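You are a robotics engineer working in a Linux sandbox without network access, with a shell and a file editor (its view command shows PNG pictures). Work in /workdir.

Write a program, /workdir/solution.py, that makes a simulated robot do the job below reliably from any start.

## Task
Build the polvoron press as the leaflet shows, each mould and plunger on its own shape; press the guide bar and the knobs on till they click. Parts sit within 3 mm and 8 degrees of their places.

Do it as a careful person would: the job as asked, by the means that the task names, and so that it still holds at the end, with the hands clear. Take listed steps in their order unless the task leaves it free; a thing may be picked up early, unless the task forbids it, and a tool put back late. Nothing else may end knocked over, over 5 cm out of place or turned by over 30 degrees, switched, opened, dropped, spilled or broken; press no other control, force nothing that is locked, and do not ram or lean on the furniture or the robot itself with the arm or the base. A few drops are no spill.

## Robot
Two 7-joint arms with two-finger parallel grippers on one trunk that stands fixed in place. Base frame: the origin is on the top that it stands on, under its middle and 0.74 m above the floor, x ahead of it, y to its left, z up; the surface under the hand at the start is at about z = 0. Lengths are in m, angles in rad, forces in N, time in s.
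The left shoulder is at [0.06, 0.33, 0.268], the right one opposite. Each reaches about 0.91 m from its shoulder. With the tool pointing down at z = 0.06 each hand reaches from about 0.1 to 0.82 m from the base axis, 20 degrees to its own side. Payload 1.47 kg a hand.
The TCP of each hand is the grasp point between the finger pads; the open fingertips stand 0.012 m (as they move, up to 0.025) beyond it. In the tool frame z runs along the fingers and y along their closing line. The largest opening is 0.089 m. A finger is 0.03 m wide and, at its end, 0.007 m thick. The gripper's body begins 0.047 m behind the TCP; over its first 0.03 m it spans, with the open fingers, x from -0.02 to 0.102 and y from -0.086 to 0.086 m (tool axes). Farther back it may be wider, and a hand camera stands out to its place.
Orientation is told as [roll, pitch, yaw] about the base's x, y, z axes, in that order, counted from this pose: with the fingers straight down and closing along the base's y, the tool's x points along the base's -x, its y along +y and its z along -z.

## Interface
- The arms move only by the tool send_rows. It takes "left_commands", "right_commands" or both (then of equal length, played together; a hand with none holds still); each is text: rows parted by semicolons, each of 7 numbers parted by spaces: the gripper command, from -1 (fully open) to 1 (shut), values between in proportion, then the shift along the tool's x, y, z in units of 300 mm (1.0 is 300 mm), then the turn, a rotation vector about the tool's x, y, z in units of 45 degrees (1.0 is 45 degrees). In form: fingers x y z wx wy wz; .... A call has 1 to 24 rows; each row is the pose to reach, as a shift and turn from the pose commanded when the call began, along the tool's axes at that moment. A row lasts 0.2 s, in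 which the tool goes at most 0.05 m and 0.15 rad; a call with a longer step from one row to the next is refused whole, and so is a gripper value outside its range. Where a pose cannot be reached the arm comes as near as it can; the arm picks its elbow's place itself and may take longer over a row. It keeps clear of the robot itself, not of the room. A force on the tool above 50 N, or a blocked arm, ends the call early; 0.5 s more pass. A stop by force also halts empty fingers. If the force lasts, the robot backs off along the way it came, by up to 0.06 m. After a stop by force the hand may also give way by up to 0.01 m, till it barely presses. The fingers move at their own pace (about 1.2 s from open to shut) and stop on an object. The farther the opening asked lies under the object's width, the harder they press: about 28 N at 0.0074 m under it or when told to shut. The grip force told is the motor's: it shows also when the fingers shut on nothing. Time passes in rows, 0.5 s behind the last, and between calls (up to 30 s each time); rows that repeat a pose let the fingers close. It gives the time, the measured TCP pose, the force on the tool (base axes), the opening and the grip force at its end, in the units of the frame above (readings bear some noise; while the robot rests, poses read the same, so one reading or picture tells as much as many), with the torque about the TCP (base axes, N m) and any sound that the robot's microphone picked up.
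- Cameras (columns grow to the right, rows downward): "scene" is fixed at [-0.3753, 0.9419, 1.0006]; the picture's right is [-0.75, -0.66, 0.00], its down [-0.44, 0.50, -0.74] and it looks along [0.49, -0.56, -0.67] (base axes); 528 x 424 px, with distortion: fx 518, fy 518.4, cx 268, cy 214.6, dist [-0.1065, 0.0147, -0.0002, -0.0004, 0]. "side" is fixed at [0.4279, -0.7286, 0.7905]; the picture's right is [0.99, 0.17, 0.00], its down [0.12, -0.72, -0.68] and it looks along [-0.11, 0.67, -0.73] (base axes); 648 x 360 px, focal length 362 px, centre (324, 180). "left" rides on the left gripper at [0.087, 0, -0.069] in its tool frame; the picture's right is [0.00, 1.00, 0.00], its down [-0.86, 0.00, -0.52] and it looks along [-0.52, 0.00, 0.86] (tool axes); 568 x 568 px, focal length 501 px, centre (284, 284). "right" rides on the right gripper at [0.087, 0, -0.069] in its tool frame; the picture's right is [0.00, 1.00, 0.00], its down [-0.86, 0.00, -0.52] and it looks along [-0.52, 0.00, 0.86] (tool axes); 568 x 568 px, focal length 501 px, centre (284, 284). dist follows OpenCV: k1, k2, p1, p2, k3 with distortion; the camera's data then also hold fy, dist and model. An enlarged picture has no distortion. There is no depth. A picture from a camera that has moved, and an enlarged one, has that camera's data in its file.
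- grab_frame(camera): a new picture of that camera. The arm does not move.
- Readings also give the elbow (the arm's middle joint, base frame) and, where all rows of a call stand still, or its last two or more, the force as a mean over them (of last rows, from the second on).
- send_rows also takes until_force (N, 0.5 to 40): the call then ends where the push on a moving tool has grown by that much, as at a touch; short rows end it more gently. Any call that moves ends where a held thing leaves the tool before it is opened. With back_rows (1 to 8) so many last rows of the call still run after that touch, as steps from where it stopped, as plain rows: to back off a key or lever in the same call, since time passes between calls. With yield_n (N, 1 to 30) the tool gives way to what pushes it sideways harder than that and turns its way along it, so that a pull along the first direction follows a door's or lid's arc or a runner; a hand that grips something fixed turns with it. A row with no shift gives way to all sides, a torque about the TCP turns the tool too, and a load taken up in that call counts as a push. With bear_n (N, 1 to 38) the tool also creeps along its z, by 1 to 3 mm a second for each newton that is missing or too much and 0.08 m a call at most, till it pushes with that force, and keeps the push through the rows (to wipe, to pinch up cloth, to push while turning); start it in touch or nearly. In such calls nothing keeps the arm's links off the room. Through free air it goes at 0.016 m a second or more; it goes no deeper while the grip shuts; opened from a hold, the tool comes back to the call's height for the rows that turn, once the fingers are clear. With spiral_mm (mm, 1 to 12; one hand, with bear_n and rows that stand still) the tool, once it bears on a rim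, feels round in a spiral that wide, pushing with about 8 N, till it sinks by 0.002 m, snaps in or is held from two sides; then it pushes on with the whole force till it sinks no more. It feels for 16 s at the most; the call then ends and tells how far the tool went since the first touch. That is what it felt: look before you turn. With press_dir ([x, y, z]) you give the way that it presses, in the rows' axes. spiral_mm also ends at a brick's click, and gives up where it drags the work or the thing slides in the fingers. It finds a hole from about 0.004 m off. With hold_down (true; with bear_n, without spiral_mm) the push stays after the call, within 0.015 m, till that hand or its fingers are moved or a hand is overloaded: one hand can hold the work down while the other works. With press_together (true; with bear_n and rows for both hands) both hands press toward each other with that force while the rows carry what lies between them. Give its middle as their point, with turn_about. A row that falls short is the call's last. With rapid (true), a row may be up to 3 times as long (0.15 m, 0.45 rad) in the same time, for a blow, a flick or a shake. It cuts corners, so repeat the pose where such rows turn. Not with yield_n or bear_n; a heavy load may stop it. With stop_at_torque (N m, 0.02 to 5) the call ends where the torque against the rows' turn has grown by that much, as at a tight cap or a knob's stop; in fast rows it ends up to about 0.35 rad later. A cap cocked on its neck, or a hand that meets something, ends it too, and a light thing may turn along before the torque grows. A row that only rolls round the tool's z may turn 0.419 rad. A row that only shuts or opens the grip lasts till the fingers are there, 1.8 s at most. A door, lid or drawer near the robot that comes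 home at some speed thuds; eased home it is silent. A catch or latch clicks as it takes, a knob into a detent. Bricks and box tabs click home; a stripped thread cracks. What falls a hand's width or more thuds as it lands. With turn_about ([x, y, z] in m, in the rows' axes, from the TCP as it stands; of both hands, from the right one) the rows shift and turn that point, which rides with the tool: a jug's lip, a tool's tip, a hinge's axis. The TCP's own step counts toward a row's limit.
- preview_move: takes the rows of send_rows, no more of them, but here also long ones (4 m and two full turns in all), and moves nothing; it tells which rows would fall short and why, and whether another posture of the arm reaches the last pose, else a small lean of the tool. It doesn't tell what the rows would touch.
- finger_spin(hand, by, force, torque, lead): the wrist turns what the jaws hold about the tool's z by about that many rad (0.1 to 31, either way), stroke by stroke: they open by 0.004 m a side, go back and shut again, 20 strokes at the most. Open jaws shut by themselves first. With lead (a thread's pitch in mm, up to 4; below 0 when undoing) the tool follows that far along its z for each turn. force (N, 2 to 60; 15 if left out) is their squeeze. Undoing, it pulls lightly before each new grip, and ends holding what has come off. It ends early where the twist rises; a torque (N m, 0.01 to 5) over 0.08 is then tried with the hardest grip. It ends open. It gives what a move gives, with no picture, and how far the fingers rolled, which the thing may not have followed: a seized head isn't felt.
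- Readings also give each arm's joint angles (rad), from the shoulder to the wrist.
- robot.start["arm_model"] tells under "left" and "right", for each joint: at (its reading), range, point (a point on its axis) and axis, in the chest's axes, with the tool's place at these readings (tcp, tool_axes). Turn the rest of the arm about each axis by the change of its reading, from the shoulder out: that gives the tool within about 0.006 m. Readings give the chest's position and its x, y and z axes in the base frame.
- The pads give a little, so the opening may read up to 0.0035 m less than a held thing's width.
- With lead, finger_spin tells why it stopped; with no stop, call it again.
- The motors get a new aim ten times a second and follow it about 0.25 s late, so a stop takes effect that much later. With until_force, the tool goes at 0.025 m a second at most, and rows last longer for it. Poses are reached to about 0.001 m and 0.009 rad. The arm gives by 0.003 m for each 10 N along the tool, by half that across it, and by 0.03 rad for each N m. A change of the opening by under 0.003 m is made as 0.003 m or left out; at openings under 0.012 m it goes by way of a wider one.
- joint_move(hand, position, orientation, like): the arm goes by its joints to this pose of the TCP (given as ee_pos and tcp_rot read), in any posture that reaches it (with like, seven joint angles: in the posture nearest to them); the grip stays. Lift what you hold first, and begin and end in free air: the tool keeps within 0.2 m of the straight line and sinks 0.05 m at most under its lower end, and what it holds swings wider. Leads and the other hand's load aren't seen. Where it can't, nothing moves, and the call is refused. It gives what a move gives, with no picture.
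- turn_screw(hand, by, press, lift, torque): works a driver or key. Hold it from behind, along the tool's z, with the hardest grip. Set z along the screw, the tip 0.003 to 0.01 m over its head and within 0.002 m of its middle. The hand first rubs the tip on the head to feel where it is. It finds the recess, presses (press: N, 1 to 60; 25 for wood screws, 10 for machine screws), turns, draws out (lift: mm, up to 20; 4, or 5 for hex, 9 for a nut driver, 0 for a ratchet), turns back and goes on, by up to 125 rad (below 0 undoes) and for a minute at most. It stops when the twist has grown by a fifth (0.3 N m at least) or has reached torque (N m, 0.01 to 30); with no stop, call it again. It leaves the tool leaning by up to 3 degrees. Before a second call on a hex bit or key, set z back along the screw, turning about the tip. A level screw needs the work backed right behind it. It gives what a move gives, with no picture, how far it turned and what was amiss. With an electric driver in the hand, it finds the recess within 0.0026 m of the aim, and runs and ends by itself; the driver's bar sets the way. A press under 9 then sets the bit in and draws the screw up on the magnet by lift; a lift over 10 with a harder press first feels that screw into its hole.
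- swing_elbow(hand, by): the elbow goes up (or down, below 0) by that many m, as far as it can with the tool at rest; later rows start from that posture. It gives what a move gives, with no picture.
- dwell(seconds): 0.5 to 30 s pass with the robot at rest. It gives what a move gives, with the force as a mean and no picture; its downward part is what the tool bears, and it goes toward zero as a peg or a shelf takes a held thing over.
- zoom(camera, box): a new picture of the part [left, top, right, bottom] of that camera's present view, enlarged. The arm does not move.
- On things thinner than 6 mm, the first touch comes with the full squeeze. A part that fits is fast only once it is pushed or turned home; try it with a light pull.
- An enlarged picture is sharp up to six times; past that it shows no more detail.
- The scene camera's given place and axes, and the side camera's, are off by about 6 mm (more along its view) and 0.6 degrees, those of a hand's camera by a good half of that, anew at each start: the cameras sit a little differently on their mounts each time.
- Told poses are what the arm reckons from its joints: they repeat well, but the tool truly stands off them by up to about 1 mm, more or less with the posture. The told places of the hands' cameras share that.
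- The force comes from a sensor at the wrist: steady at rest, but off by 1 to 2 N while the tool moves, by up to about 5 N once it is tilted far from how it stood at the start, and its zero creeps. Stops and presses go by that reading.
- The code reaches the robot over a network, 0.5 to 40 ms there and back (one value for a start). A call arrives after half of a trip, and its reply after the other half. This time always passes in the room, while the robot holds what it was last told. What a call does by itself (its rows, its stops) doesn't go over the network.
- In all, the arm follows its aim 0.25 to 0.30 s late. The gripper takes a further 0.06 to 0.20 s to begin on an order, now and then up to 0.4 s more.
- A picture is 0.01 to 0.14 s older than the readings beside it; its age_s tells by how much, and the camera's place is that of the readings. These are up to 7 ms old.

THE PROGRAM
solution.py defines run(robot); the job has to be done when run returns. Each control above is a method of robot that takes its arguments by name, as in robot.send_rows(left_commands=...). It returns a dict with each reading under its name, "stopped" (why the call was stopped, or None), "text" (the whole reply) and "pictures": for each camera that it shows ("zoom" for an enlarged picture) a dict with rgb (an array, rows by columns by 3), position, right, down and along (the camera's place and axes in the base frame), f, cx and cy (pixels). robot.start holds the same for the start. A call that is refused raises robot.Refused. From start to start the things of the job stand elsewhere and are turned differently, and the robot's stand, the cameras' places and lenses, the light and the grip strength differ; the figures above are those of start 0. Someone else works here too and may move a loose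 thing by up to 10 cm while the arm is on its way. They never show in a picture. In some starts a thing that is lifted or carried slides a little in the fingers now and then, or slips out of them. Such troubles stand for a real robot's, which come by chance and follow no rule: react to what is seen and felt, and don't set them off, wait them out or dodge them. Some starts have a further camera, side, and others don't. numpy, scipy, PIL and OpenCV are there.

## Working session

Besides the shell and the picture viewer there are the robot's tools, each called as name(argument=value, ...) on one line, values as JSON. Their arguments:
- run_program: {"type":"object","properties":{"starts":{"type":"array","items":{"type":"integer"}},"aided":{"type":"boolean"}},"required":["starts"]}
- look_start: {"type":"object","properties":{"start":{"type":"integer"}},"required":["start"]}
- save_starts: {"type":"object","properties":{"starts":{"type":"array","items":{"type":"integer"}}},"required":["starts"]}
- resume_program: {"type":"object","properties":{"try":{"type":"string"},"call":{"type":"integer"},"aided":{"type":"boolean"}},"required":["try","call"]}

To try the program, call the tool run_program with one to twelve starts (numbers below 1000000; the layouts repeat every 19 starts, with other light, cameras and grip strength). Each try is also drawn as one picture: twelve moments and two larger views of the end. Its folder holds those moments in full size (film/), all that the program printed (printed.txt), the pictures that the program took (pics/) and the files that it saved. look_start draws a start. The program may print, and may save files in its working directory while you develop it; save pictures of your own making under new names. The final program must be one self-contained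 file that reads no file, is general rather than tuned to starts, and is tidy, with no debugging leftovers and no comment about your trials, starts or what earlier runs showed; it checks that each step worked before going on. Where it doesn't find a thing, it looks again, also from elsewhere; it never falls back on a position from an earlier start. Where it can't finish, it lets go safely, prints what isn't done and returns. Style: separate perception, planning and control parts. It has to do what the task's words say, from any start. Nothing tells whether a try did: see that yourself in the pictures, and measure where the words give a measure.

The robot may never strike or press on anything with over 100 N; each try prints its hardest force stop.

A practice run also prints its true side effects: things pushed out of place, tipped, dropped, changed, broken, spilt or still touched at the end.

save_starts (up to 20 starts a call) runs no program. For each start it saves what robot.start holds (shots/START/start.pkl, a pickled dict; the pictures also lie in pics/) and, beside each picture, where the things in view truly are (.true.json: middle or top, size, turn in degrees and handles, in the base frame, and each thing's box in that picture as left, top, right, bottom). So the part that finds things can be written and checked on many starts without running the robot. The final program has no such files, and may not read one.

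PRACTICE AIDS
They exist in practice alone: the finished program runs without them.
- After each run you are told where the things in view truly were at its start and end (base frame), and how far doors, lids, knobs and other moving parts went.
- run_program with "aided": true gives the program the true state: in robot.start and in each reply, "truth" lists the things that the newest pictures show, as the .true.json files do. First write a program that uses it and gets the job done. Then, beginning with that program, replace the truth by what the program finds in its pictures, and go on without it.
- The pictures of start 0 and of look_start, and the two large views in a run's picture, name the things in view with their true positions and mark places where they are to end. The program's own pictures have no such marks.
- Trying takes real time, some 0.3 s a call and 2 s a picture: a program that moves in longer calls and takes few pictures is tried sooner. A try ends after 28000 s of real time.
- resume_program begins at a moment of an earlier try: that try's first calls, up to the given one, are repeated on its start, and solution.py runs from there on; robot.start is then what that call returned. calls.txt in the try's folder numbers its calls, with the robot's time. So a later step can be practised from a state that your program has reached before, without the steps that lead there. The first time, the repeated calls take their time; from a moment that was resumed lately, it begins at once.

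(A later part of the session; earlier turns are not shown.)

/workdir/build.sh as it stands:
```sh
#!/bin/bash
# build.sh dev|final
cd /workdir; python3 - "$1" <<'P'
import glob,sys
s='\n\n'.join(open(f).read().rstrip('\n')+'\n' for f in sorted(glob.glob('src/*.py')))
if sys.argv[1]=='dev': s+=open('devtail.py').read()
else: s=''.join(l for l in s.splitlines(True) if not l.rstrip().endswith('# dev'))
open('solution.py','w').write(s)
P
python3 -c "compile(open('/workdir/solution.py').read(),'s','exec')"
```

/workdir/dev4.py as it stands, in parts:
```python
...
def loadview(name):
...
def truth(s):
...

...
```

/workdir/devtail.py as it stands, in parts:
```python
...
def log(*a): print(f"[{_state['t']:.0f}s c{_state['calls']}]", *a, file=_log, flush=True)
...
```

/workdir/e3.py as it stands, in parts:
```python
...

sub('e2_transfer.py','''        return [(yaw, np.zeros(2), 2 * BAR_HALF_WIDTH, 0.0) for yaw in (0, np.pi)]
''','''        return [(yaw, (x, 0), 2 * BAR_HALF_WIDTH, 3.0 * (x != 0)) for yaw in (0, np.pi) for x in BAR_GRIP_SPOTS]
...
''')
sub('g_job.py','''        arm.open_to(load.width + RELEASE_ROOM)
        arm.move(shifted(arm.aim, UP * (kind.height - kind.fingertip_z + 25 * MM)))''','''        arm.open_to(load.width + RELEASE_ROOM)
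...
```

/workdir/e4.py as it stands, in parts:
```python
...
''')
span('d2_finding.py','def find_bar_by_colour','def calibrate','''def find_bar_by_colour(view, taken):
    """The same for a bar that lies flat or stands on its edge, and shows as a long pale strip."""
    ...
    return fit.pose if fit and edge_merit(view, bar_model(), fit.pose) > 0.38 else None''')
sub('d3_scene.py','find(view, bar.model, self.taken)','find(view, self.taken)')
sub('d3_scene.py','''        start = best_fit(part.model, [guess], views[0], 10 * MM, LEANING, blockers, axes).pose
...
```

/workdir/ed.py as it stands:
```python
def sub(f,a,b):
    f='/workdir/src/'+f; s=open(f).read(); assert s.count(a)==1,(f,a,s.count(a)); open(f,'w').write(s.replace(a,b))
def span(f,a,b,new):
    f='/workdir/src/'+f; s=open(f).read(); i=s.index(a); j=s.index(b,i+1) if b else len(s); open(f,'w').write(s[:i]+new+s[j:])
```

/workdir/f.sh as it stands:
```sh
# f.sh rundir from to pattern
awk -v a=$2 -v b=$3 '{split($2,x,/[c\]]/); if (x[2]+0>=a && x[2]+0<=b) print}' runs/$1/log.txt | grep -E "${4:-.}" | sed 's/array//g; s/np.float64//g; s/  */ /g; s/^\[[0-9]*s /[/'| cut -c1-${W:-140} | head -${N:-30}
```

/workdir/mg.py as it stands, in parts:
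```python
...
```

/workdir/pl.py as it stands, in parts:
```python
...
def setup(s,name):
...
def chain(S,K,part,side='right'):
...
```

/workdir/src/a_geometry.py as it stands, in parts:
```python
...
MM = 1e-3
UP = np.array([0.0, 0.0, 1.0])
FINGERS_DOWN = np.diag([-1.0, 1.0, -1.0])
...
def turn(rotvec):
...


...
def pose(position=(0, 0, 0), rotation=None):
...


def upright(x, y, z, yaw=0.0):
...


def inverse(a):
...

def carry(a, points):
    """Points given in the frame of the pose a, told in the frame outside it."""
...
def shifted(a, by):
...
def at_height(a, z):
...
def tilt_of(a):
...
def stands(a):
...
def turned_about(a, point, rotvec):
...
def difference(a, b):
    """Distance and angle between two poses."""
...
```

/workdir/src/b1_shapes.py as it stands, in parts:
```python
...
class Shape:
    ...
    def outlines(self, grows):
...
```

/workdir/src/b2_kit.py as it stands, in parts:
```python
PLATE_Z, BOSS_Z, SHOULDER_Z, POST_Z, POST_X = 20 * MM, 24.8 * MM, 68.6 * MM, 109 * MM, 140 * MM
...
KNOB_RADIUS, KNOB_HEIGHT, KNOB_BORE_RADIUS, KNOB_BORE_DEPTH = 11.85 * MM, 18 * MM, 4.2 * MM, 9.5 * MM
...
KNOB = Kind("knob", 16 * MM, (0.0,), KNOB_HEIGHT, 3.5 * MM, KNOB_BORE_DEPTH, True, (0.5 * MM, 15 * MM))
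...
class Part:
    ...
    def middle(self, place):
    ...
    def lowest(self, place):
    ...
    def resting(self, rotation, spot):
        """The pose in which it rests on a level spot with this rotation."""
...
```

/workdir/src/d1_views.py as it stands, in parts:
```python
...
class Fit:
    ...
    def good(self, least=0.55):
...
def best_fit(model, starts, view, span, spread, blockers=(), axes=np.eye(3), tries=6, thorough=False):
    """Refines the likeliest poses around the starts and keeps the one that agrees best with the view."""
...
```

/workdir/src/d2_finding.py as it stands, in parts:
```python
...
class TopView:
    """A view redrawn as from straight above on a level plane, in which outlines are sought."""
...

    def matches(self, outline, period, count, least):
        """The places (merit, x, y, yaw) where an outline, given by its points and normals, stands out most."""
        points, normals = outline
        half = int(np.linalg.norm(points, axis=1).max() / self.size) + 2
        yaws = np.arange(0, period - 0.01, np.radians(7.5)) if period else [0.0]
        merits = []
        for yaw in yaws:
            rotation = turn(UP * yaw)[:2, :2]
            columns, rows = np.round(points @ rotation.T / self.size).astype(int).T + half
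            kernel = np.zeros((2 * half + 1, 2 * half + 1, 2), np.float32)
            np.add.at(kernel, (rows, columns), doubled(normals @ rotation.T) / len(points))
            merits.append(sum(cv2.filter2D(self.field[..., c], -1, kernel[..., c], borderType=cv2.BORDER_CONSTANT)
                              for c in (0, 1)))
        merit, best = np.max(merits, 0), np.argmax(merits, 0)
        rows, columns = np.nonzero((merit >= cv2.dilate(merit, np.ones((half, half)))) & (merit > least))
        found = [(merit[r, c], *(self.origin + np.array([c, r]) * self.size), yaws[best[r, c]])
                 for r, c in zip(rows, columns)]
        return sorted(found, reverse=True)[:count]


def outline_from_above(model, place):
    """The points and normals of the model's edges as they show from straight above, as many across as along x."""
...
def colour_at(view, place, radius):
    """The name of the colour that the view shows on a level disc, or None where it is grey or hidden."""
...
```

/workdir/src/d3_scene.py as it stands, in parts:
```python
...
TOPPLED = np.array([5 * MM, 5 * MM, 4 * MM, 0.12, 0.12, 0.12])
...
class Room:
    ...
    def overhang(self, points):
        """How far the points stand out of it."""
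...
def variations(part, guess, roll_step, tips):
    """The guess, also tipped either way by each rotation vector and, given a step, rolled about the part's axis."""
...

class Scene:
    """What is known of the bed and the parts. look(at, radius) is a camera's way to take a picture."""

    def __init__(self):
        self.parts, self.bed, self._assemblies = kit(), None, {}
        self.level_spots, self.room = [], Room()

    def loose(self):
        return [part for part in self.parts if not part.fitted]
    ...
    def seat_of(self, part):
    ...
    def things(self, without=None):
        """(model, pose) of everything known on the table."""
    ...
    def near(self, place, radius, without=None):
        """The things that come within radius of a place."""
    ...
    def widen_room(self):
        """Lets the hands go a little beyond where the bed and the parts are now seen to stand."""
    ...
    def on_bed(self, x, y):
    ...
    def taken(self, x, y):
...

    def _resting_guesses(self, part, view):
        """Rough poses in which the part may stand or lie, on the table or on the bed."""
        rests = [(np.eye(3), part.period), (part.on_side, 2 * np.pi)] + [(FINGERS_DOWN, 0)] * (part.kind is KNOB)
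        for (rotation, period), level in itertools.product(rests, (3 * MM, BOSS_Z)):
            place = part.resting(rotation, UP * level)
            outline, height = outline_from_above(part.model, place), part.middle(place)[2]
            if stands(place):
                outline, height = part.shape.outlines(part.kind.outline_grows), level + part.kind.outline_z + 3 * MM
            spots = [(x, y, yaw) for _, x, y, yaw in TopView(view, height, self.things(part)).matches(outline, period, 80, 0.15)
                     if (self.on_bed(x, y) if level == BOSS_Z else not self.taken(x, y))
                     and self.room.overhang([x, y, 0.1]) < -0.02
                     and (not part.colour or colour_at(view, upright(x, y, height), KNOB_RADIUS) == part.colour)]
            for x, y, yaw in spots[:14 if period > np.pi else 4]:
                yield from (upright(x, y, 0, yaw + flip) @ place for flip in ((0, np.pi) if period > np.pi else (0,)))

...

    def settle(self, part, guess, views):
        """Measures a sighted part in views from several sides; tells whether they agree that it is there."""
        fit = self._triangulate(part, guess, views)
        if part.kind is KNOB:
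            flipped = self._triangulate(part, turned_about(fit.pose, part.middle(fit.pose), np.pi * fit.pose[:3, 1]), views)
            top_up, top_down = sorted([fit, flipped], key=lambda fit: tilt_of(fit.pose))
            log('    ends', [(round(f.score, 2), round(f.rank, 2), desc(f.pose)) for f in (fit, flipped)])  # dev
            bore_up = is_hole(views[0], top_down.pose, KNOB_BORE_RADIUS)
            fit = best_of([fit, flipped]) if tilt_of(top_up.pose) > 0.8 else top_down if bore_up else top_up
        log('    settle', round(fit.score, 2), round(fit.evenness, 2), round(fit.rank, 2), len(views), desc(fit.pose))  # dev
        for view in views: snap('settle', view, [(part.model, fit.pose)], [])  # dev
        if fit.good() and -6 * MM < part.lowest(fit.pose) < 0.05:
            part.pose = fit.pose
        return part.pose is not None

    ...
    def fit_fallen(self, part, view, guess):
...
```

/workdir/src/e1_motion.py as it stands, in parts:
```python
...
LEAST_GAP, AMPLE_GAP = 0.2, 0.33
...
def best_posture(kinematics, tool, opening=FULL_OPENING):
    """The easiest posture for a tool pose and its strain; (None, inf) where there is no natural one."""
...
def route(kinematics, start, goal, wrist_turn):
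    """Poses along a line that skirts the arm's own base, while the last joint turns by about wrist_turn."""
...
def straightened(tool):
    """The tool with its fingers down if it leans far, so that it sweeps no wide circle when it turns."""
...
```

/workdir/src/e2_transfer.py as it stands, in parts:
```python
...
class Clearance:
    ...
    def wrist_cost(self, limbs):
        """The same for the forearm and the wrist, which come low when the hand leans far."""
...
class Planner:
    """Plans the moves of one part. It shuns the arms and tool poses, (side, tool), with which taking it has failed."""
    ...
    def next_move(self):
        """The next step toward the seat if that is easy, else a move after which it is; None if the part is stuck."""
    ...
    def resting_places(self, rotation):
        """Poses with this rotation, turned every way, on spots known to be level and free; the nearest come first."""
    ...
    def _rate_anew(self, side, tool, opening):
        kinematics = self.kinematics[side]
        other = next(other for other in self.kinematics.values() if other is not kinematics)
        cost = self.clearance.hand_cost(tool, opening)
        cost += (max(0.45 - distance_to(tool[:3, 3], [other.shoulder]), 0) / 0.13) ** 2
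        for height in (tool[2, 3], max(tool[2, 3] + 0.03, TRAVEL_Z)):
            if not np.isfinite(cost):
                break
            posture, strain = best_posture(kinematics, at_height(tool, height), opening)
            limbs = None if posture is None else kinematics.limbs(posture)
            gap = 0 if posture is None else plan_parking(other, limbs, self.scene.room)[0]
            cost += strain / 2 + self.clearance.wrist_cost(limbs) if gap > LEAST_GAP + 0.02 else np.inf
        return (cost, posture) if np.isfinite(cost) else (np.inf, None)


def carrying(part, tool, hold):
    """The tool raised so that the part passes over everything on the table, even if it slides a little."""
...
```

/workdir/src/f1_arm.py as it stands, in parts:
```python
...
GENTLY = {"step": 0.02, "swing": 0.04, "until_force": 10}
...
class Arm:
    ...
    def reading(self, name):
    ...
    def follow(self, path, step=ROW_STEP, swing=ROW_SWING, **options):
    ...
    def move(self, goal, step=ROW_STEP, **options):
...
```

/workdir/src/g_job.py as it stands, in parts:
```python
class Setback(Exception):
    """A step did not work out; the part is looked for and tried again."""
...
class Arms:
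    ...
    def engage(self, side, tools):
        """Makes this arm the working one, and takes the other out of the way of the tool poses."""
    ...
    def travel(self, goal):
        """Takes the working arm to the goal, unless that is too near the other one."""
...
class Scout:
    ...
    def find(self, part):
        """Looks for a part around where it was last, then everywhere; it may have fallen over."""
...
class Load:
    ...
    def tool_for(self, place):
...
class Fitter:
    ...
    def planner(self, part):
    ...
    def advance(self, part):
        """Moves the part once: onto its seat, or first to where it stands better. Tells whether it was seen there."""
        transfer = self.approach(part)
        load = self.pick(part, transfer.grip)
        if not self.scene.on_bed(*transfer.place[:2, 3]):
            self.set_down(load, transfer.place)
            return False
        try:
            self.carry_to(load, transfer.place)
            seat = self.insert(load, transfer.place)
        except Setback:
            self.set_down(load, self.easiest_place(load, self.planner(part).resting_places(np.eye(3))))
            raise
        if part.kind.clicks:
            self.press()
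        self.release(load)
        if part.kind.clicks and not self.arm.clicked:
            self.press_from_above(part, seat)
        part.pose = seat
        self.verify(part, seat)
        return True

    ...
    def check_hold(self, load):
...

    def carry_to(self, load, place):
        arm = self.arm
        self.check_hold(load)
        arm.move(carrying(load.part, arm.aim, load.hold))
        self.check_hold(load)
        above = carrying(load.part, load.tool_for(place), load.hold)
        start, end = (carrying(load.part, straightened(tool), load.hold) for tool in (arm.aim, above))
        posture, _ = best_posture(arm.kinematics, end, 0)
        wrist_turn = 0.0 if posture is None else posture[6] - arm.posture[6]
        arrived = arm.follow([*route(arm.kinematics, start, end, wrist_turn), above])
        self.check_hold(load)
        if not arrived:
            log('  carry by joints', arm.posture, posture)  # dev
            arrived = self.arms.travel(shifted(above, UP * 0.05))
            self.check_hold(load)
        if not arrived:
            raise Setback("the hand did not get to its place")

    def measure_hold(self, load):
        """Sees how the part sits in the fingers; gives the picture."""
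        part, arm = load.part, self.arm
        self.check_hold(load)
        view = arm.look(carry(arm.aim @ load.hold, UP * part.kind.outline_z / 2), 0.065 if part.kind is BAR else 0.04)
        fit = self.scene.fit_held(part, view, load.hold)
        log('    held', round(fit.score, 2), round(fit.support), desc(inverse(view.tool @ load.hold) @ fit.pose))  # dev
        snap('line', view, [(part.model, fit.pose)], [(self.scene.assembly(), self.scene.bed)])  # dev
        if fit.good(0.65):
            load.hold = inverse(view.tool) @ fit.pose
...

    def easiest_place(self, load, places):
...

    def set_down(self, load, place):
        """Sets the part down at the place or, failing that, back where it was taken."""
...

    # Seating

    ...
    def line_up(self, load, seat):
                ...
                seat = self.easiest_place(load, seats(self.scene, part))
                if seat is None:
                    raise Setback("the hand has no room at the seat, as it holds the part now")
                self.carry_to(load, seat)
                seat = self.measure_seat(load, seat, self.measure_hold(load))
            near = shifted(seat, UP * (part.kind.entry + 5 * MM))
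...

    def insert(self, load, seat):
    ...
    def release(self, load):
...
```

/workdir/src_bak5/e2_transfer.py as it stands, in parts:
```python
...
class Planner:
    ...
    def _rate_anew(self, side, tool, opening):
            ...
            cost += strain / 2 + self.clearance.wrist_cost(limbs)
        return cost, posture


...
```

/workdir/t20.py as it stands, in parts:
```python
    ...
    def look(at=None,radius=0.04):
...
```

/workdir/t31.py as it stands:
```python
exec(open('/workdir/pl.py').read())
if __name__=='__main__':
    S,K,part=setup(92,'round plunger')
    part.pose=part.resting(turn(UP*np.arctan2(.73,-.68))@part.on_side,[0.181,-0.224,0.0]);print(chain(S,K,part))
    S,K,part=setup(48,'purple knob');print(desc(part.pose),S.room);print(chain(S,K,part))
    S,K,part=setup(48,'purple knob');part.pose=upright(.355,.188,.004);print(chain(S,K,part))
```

View /workdir/view/a.png

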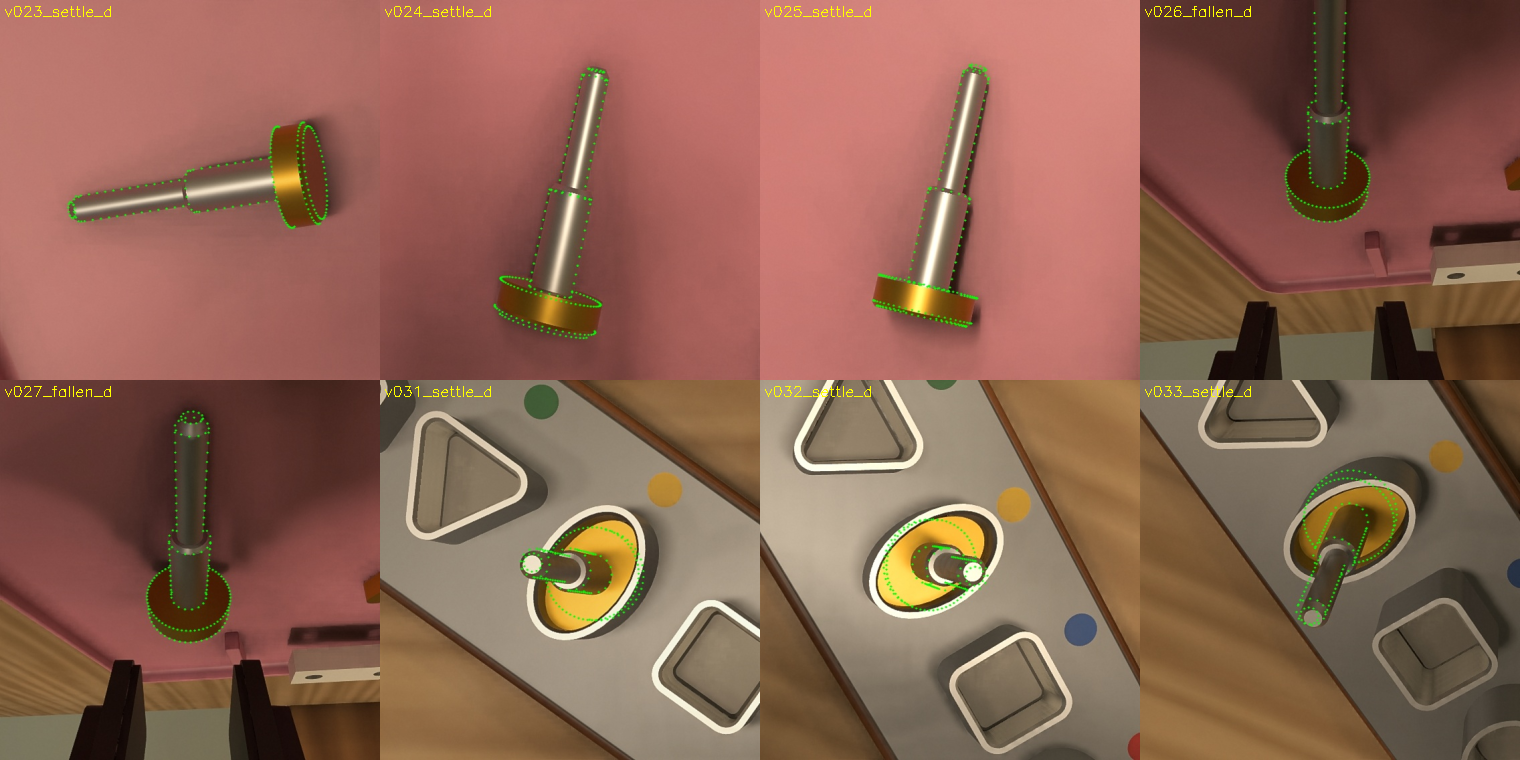

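```bash
cd /workdir && W=170 ./f.sh 017_start49 325 369; ls runs/017_start49 | grep -E "v02[89]|v030" | grep png;  python3 mg.py 3 480 runs/017_start49/v028_*_d.jpg runs/017_start49/v029_*.png runs/017_start49/v030_*.png
```

```text
[c327] confirm 0.96 (269.2 -507.7 20.8 y54.1 t100.2)
[c329] stop send_rows stopped in row 8 (right hand): the force on the tool changed by as much as was asked; the commanded pose now l
[c329] down [0. 0. 0.] [-0.54 -0.54 -2.32] [ 0. -0.2 0.1]
[c331] grip 0.0127 0.013 28.3 [-0.1 -0.2 -0.2]
[c336] held 0.82 27 (0.1 0.5 -3.4 y-0.1 t6.2)
[c337] * send_rows {'right hand out of reach, approached as far as the arm can': 'row 9 (row 9: the arm is stretched; short by 0.018 m and 0.0 rad)'}
[c337] set down (367.4 1.2 42.0 y-119.9 t0.1) [ 0. 0.1 -1. ]
[c338] MOVED round plunger [367. 7. 84.] [386. -42. 23.] tilt 85
[c340] * send_rows {'right hand out of reach, approached as far as the arm can': 'row 1 (row 1: the arm would meet the other arm; short by 0.008 m and 0.0 rad)'}
[c347] sight 0.53 0.04 0.51 (316.4 -10.1 8.9 y-99.2 t87.2)
[c348] sight 0.49 0.39 0.33 (390.7 -17.0 15.0 y-175.6 t96.1)
[c349] sight 0.53 0.05 0.51 (344.2 -9.5 15.0 y-99.2 t87.2)
[c350] sight 0.52 0.03 0.5 (262.8 -10.9 3.6 y-99.3 t87.2)
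[c358] sight 0.99 0.9 0.74 (338.4 -201.4 27.7 y9.3 t0.2)
[c359] sight 0.96 0.78 0.71 (398.0 -117.7 25.2 y-0.0 t2.0)
[c360] sight 0.33 0.23 0.24 (384.8 -70.9 42.2 y-125.4 t97.8)
[c361] sight 0.66 0.13 0.61 (379.9 -237.8 37.2 y145.5 t90.5)
[c369] sights 3
[c369] settle 0.97 0.81 0.78 3 (339.0 -200.3 24.1 y8.8 t0.1)
[c369] plan round plunger right 6.26 (339.0 -200.3 24.1 y8.8 t0.1) 129.0 55.0 pitch [0.35 0.35] (282.5 -287.4 24.5 y-65.1 t0.0)
v028_line.png
v029_find.png
v030_find.png
```

View /workdir/view/a.png

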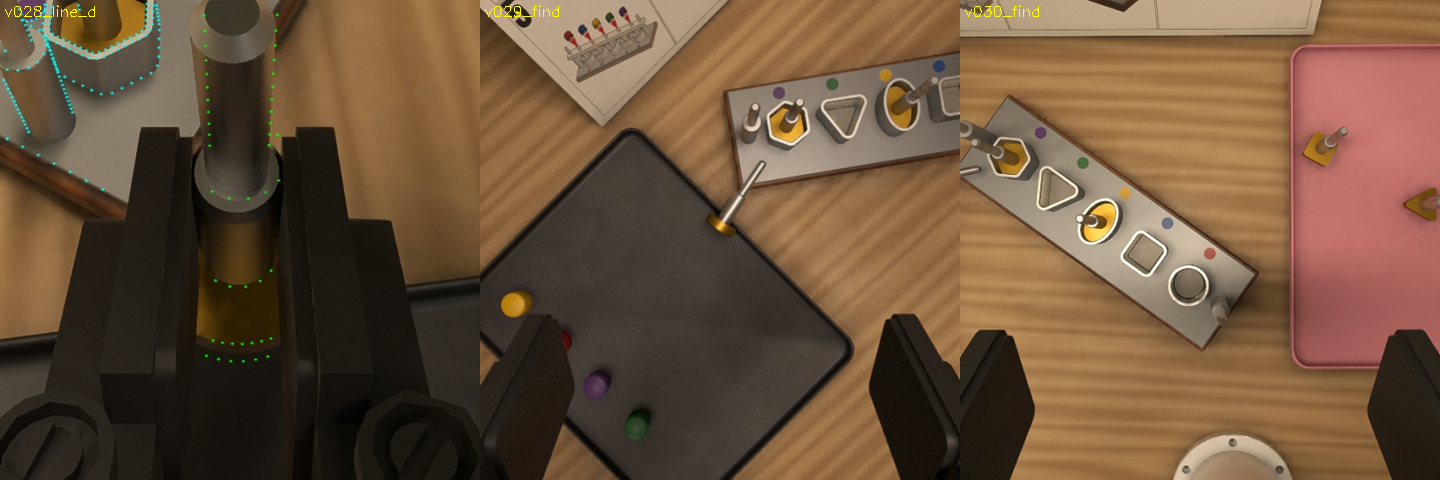

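```bash
cd /workdir && grep -E "calibrated|room" runs/017_start49/log.txt | cut -c1-150; cat > t34.py <<'E'
exec(open('/workdir/pl.py').read())
def desc(P): return '(%.0f %.0f %.0f h%.0f t%.0f)' % (*(P[:3, 3] * 1000), np.degrees(np.arctan2(P[1,2],P[0,2])), np.degrees(tilt_of(P)))
S,K,part=setup(49,'round plunger');part.pose=None
v=loadview('runs/017_start49/v029_find')
t0=time.time()
G=list(S._resting_guesses(part,v));print(len(G),time.time()-t0)
for g in G:
    if np.linalg.norm(part.middle(g)[:2]-(0.386,-0.042))<0.04:
        f=best_fit(part.model, variations(part, g, 0.4, [UP * 0.05]), v, 12 * MM, TOPPLED,S.near(g, 0.08, part), tries=3)
        print(desc(g),'->',desc(f.pose),round(f.score,2),round(f.rank,2),round(f.evenness,2),(part.middle(f.pose)*1000).round())
E
python3 t34.py
```

```text
[26s c21] calibrated right 8 0.97 (340.3 -201.2 0.1 y55.0 t0.1) (-0.7 -1.4 7.3 y-0.5 t0.1)
[46s c38] calibrated left 8 0.88 (339.2 -201.2 -0.2 y54.9 t0.1) (-0.7 -0.3 -9.4 y-0.4 t0.2)
[89s c83] room Room(right=np.float64(-0.7530639169097779), left=np.float64(0.38), far=np.float64(0.5245447761476247))
52 3.4405133724212646
(405 -32 3 h0 t0) -> (406 -40 3 h-134 t2) 0.44 0.27 0.35 [405. -41.  42.]
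(402 -67 25 h0 t0) -> (395 -63 22 h-115 t3) 0.42 0.27 0.38 [394. -65.  61.]
(398 -48 41 h-135 t97) -> (407 -44 40 h-132 t99) 0.55 0.32 0.43 [381. -72.  34.]
(343 -103 41 h45 t97) -> (342 -103 36 h48 t97) 0.34 0.23 0.29 [368. -74.  31.]
```

```bash
cd /workdir && cat > t35.py <<'E'
exec(open('/workdir/t34.py').read().split('t0=')[0])
for level in (3*MM,13*MM,BOSS_Z):
    place = part.resting(part.on_side, UP * level)
    outline, height = outline_from_above(part.model, place), part.middle(place)[2]
    tv=TopView(v, height, S.things(part));m=tv.matches(outline, 2*np.pi, 80, 0.15)
    print(level,[(i,round(float(a),2),round(x*1000),round(y*1000),round(np.degrees(w))) for i,(a,x,y,w) in enumerate(m) if np.hypot(x-.386,y+.042)<0.045],round(m[0][0],2),len(m))
for h in range(-80,-40,10):
    g=turned_about(part.resting(turn(UP*np.radians(h))@part.on_side,[.386,-.042,0.014]),[.386,-.042,.023],[0,0,0])
    f=best_fit(part.model, variations(part, g, 0.4, [UP * 0.05]), v, 12 * MM, TOPPLED,S.near(g, 0.08, part), tries=3)
    print(desc(g),'->',desc(f.pose),round(f.score,2),round(f.rank,2),round(f.evenness,2),(part.middle(f.pose)*1000).round())
E
python3 t35.py
```

```text
0.003 [(0, 0.43, 419, -16, 7), (2, 0.35, 348, -18, 180), (11, 0.29, 346, -54, 270)] 0.43 41
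0.013000000000000001 [(0, 0.43, 419, -16, 7), (3, 0.36, 371, -77, 225), (4, 0.33, 417, -70, 338), (6, 0.31, 346, -52, 270), (17, 0.28, 384, -38, 278)] 0.43 55
0.024800000000000003 [(0, 0.42, 418, -16, 7), (3, 0.35, 370, -76, 225), (4, 0.33, 416, -69, 338), (6, 0.31, 346, -52, 270)] 0.42 52Traceback (most recent call last):
  File "/workdir/t35.py", line 8, in <module>
    g=turned_about(part.resting(turn(UP*np.radians(h))@part.on_side,[.386,-.042,0.014]),[.386,-.042,.023],[0,0,0])
  File "/workdir/src/a_geometry.py", line 94, in turned_about
    return pose(point, turn(rotvec)) @ shifted(a, -point)
                                                  ^^^^^^
TypeError: bad operand type for unary -: 'list'
```

```bash
cd /workdir && cat t22.py | head -40; ls runs/01[4-6]*/v*_find.png | wc -l; cat exp_drop.py
```

```text
exec(open('/workdir/t20.py').read().split("if __name__")[0])
# candidate ranks and true / false fit measures
def scene_for(T,name):
    S=Scene();S.bed=T['bed']
    for p in S.parts:
        t=T['things'].get(p.name);p.pose=T['known'][p.name]
        if t and p.kind is not BAR and (t.get('tilt',0)>3 or np.linalg.norm(p.pose[:2,3]-t['centre'][:2])>0.006):
            c=np.array(t['centre']);p.pose=upright(c[0],c[1],0.004,np.radians(t['yaw'])) if t.get('tilt',0)<30 or t['tilt']>150 else None
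    p=next(p for p in S.parts if p.name==name);p.pose=None
    return S,p
if __name__=='__main__':
  for n,T,v,look in data():
    out=[]
    for name,t in T['things'].items():
        c=np.array(t['centre'])
        if t.get('tilt',0)>10 and inview(v,c) and not ('mould' in name and t['tilt']>150):
            S,p=scene_for(T,name)
            rot,per=(p.on_side,2*np.pi) if 60<t['tilt']<120 else (FINGERS_DOWN,0) if t['tilt']>120 else (np.eye(3),p.period)
            place=p.resting(rot,UP*3*MM);h=p.middle(place)[2]
            m=TopView(v,h,S.things(p)).matches(outline_from_above(p.model,place),per,200,0.1)
            if p.colour: m=[s for s in m if colour_at(v,upright(s[1],s[2],h),KNOB_RADIUS)==p.colour]
            k=[(i,round(float(s[0]),2)) for i,s in enumerate(m) if np.hypot(s[1]-c[0],s[2]-c[1])<0.012]
            out.append(f"{name[:3]}{name.split()[1][0]}{t['tilt']}:{k[0] if k else None}")
    print(n,*out)
259

def experiment(scene, arms, scout, fitter):
    """Drops parts from a tilted hand, then lets the program recover them."""
    import random
    rnd = random.Random(int(scene.bed[1, 3] * 1e6))
    for part in rnd.sample(scene.parts[5:10], 4) + rnd.sample(scene.parts[:5], 1) + rnd.sample(scene.parts[11:], 2):
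        if part.pose is None and not scout.find(part): continue
        try:
            transfer = fitter.approach(part); load = fitter.pick(part, transfer.grip); arm = fitter.arm
            arm.move(shifted(arm.aim, UP * 0.1))
            tool = tool_pose(arm.aim[:3, 3], tool_yaw(arm.aim), rnd.uniform(0.5, 1.0))
            arm.move(tool); arm.move(at_height(tool, rnd.uniform(0.07, 0.1)))
            arm.open_to(0.06); arm.rest(2.0); arm.move(at_height(tool, 0.2))
            for _ in range(5):
                ok = scout.find(part)
                t = _truth.get(part.name)
                log('EXP found', part.name, ok and ('t%d' % np.degrees(tilt_of(part.pose)), part.middle(part.pose).round(3) * 1000 - t[0]), 'truth', t[0], t[1])
                if not ok or tilt_of(part.pose) < 0.1: break
                try:
                    transfer = fitter.approach(part); load = fitter.pick(part, transfer.grip)
                    if scene.on_bed(*transfer.place[:2, 3]): fitter.set_down(load, fitter.easiest_place(load, fitter.planner(part).resting_places(np.eye(3))))
                    else: fitter.set_down(load, transfer.place)
                except Setback as e: log('EXP SETBACK', part.name, e)
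        except Setback as e:
            log('EXP SETBACK', part.name, e); scout.find(part)
    scene.parts[:] = []
```

```bash
cd /workdir && cat > e5.py <<'E'
from ed import *
sub('d2_finding.py','''    def matches(self, outline, period, count, least):
        """The places (merit, x, y, yaw) where an outline, given by its points and normals, stands out most."""''','''    def matches(self, outline, period, count, least, crowded=False):
        """The places (merit, x, y, yaw) where an outline, given by its points and normals, stands out most."""''')
sub('d2_finding.py','''        rows, columns = np.nonzero((merit >= cv2.dilate(merit, np.ones((half, half)))) & (merit > least))
''','''        apart = min(half, 17) if crowded else half
        rows, columns = np.nonzero((merit >= cv2.dilate(merit, np.ones((apart, apart)))) & (merit > least))
''')
span('d3_scene.py','    def _resting_guesses','    def settle(','''    def _resting_guesses(self, part, view, last):
        """Rough poses in which the part may stand or lie: on the table, across a rim, or on the bed."""
        rests = [(np.eye(3), part.period), (part.on_side, 2 * np.pi)] + [(FINGERS_DOWN, 0)] * (part.kind is KNOB)
        for (rotation, period), level in itertools.product(rests, (3 * MM, 13 * MM, BOSS_Z)):
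            place = part.resting(rotation, UP * level)
            outline, height = outline_from_above(part.model, place), part.middle(place)[2]
            if stands(place):
                outline, height = part.shape.outlines(part.kind.outline_grows), level + part.kind.outline_z + 3 * MM
            spots = [(merit - 0.6 * min(strayed(last, x, y), 0.2), x, y, yaw) for merit, x, y, yaw
                     in TopView(view, height, self.things(part)).matches(outline, period, 300, 0.15, crowded=True)
                     if (self.on_bed(x, y) if level == BOSS_Z else level > 3 * MM or not self.taken(x, y))
                     and self.room.overhang([x, y, 0.1]) < -0.02
                     and (not part.colour or colour_at(view, upright(x, y, height), KNOB_RADIUS) == part.colour)]
            lying = period > np.pi
            for _, x, y, yaw in sorted(spots, reverse=True)[:24 if lying else 4]:
                yield from (upright(x, y, 0, yaw + flip) @ place for flip in (0, np.pi)[:1 + lying])

    def is_another(self, part, place):
        """Whether this pose puts the part where another one is known to be."""
        others = [(p, self.seat_of(p) if p.fitted else p.pose) for p in self.parts if p is not part and p.kind is part.kind]
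        return any(np.linalg.norm(p.middle(at) - part.middle(place)) < 14 * MM for p, at in others if at is not None)

    def sight(self, part, look, last):
        """Seeks a part that may also lean, or lie on its side or its top, the likelier the nearer to its last pose.
        Gives the finds as (pose, enlarged view), the likeliest first."""
        def merit(fit):
            return fit.rank + fit.evenness - 1.5 * strayed(last, *fit.pose[:2, 3])

        view, finds, seen = look(), [], []
        rough = [best_fit(part.model, variations(part, guess, 0.4, [UP * 0.05]), view, 12 * MM, TOPPLED,
                          self.near(guess, 0.08, part), tries=3) for guess in self._resting_guesses(part, view, last)]
        for guess in sorted(rough, key=merit, reverse=True):
            ends = carry(guess.pose, np.outer([0, part.kind.height], UP))[:, :2]
            if len(seen) < 5 and not self.is_another(part, guess.pose) and all(np.abs(ends - e).max() > 6 * MM for e in seen):
                seen.append(ends)
                close = look(part.middle(guess.pose), part.span)
                fit = self.fit_fallen(part, close, guess.pose)
                log('    sight', round(fit.score, 2), round(fit.evenness, 2), round(fit.rank, 2), desc(fit.pose))  # dev
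                if fit.good() and fit.evenness > 0.45 and not self.is_another(part, fit.pose):
                    finds.append((fit, close))
        return [(fit.pose, close) for fit, close in sorted(finds, key=lambda find: -merit(find[0]))]

''')
sub('d3_scene.py','class Scene:','''def strayed(last, x, y):
    """How far a spot lies from the pose in which a part was last seen, if it ever was."""
    return 0.0 if last is None else np.hypot(x - last[0, 3], y - last[1, 3])


class Scene:''')
sub('d3_scene.py','if fit.good() and -6 * MM < part.lowest(fit.pose) < 0.05:','if fit.good() and -6 * MM < part.lowest(fit.pose) < 0.05 and not self.is_another(part, fit.pose):')
E
python3 e5.py; sed -n 1,14p t20.py | cut -c1-220; cat > t36.py <<'E'
exec(open('/workdir/t34.py').read().split('t0=')[0])
t0=time.time();last=upright(.367,.001,.04)
R=[best_fit(part.model, variations(part, g, 0.4, [UP * 0.05]), v, 12 * MM, TOPPLED,S.near(g, 0.08, part), tries=3) for g in S._resting_guesses(part,v,last)]
print(len(R),time.time()-t0)
for f in sorted(R,key=lambda f:-(f.rank+f.evenness-1.5*strayed(last,*f.pose[:2,3])))[:6]: print(desc(f.pose),round(f.score,2),round(f.rank,2),round(f.evenness,2),(part.middle(f.pose)*1000).round())
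E
python3 t36.py
```

```text
exec(open('/workdir/dev4.py').read())
from mg import mont
def looker(v,big):
    def look(at=None,radius=0.04):
        if at is None: return v
        u=v.project(at);h=np.clip(radius/v.pixel_size(at),48,283);u=np.clip(u,h,567-h);k=284/h
        M=np.array([[k/3,0,283.5-k*u[0]-k/3],[0,k/3,283.5-k*u[1]-k/3]])
        im=cv2.warpAffine(big,M,(568,568),flags=cv2.INTER_CUBIC)
        c=283.5+k*(v.centre-u)
        return View(dict(rgb=im,f=v.focal*k,cx=c[0]+.5,cy=c[1]+.5),v.tool,inverse(v.tool)@v.camera,v.opening)
    return look
def data():
    for d in sorted(glob.glob('runs/014_start*')):
        T=pickle.load(open(d+'/things.pkl','rb'))
154 15.832578659057617
(378 -2 23 h-79 t88) 0.85 0.57 0.81 [385. -40.  25.]
(422 -8 25 h-89 t88) 0.67 0.54 0.48 [423. -47.  27.]
(371 -2 15 h-83 t89) 0.66 0.44 0.47 [376. -41.  16.]
(387 -18 18 h-177 t96) 0.57 0.36 0.54 [348. -20.  14.]
(325 -7 15 h-89 t88) 0.6 0.54 0.33 [326. -46.  16.]
(373 -19 24 h10 t89) 0.66 0.51 0.33 [412. -12.  25.]
```

```bash
cd /workdir && cat > e6.py <<'E'
from ed import *
span('g_job.py','    def set_down(','    # Seating','''    def lower(self, load, place):
        """Carries the part to the place and lowers it till it touches; tells whether it got down."""
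        arm, part = self.arm, load.part
        if not self.carry_to(load, place):
            return False
        with contextlib.suppress(Setback):
            self.measure_hold(load)
        self.check_hold(load)
        tool = load.tool_for(place)
        if arm.follow([at_height(tool, arm.aim[2, 3]), shifted(tool, UP * 0.02)], **GENTLY):
            arm.move(shifted(tool, -UP * 0.015), 5 * MM, until_force=4)
        touched = arm.reply["stopped"]
        self.check_hold(load)
        log('  set down', desc(arm.aim @ load.hold), arm.reading('force'))  # dev
        return part.lowest(arm.aim @ load.hold) - part.lowest(place) < (18 if touched else 3) * MM

    def set_down(self, load, place):
        """Sets the part down at the place. Failing that it tries other spots, and at last where the part was taken."""
        part = load.part
        places = self.planner(part).resting_places(np.eye(3) if place is None else place[:3, :3])
        for _ in range(3):
            place = self.easiest_place(load, places) if place is None else place
            if place is None or self.lower(load, place):
                break
            places, place = [other for other in places if difference(other, place)[0] > 0.04], None
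        if place is None:
            self.lower(load, part.pose)
        part.pose = self.arm.aim @ load.hold
        self.release(load)

''')
span('g_job.py','    def carry_to(','    def measure_hold','''    def carry_to(self, load, place):
        """Takes the part to high above the place; tells whether it got there."""
        arm = self.arm
        self.check_hold(load)
        arm.move(carrying(load.part, arm.aim, load.hold))
        self.check_hold(load)
        above = carrying(load.part, load.tool_for(place), load.hold)
        self.arms.engage(arm.side, [above])
        start, end = (carrying(load.part, straightened(tool), load.hold) for tool in (arm.aim, above))
        posture, _ = best_posture(arm.kinematics, end, 0)
        wrist_turn = 0.0 if posture is None else posture[6] - arm.posture[6]
        arrived = arm.follow([*route(arm.kinematics, start, end, wrist_turn), above])
        self.check_hold(load)
        if not arrived:
            log('  carry by joints', arm.posture, posture)  # dev
            arrived = self.arms.travel(shifted(above, UP * 0.05))
            self.check_hold(load)
        return arrived

''')
sub('g_job.py','''            self.carry_to(load, transfer.place)
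            seat = self.insert(load, transfer.place)
        except Setback:
            self.set_down(load, self.easiest_place(load, self.planner(part).resting_places(np.eye(3))))
            raise''','''            if not self.carry_to(load, transfer.place):
                raise Setback("the hand did not get to its seat")
            seat = self.insert(load, transfer.place)
        except Setback:
            self.check_hold(load)
            self.set_down(load, None)
            raise''')
sub('g_job.py','''                if seat is None:
                    raise Setback("the hand has no room at the seat, as it holds the part now")
                self.carry_to(load, seat)
''','''                if seat is None or not self.carry_to(load, seat):
                    raise Setback("the hand has no room at the seat, as it holds the part now")
''')
sub('e2_transfer.py','''            cost += strain / 2 + self.clearance.wrist_cost(limbs) if gap > LEAST_GAP + 0.02 else np.inf
''','''            if gap < LEAST_GAP + 0.02:
                return np.inf, None
            cost += strain / 2 + self.clearance.wrist_cost(limbs) + (max(LEAST_GAP + 0.07 - gap, 0) / 0.05) ** 2
''')
sub('e2_transfer.py','''            if not np.isfinite(cost):
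                break
            posture, strain = best_posture(kinematics, at_height(tool, height), opening)
''','''            posture, strain = best_posture(kinematics, at_height(tool, height), opening) if cost < np.inf else (None, 0)
''')
sub('e2_transfer.py','return (cost, posture) if np.isfinite(cost) else (np.inf, None)','return cost, posture')
E
python3 e6.py; cat > t37.py <<'E'
exec(open('/workdir/pl.py').read())
for s in range(19):
    S,K,part=setup(s,'guide bar')
    c=np.median([t['centre'] for k,t in truth(s).items() if 'plunger' in k],0); c[1]+=0.12*np.sign(c[1]-S.bed[1,3]);c[2]=0
    c[0]=0.38
    part.pose=part.resting(turn(UP*np.random.uniform(-.6,.6))@turn([np.pi/2,0,0]),c);S.widen_room()
    tr=Planner(S,part,K,'left',[]).next_move()
    if not tr: print(s,'NONE');continue
    part.pose=part.resting(turn(UP*np.arctan2(tr.place[1,0],tr.place[0,0])),tr.place[:3,3]*[1,1,0])
    print(s,tr.side[0],round(tr.cost,1),(carry(inverse(S.bed),tr.place[:3,3])*1000).round(),chain(S,K,part,tr.side),end=' | ')
E
python3 t37.py; python3 t31.py; ./build.sh dev
```

```text
0 r 6.4 [  0. 135.  11.]  lH1(0s) | 1 r 3.5 [   0. -145.   11.]  rH1(0s) | 2 r 2.9 [  0. 115.  11.]  rH0(0s) | 3 r 3.6 [  -0. -135.   11.]  rH1(0s) | 4 r 3.6 [  0. 135.  11.]  lH1(0s) | 5 r 3.6 [   0. -135.   11.]  rH0(0s) | 6 r 3.4 [  -0. -145.   11.]  rH1(0s) | 7 r 3.2 [  0. 135.  11.]  rH1(0s) | 8 r 3.6 [   0. -145.   11.]  rH1(0s) | 9 r 4.2 [  -0. -115.   11.]  rH0(0s) | 10 r 2.4 [   0. -115.   11.]  rH0(0s) | 11 r 2.9 [  0. 115.  11.]  rH1(0s) | 12 r 3.5 [   0. -135.   11.]  rH0(0s) | 13 r 3.6 [   0. -145.   11.]  rH0(0s) | 14 r 3.5 [   0. -145.   11.]  rH1(0s) | 15 r 2.4 [   0. -145.   11.]  rH0(0s) | 16 r 3.2 [   0. -115.   11.]  rH0(0s) | 17 r 4.3 [  0. 135.  11.]  rH1(0s) | 18 r 2.5 [ -0.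 115.  11.]  rH0(0s) |  rS5(1s) rH1(0s)
[355. 188.   4.] yaw -90.00 tilt 0.00 Room(right=np.float64(-0.726), left=np.float64(0.38), far=np.float64(0.525))
 lS1(6s) rH3(2s)
 lS2(6s) rH3(2s)
```

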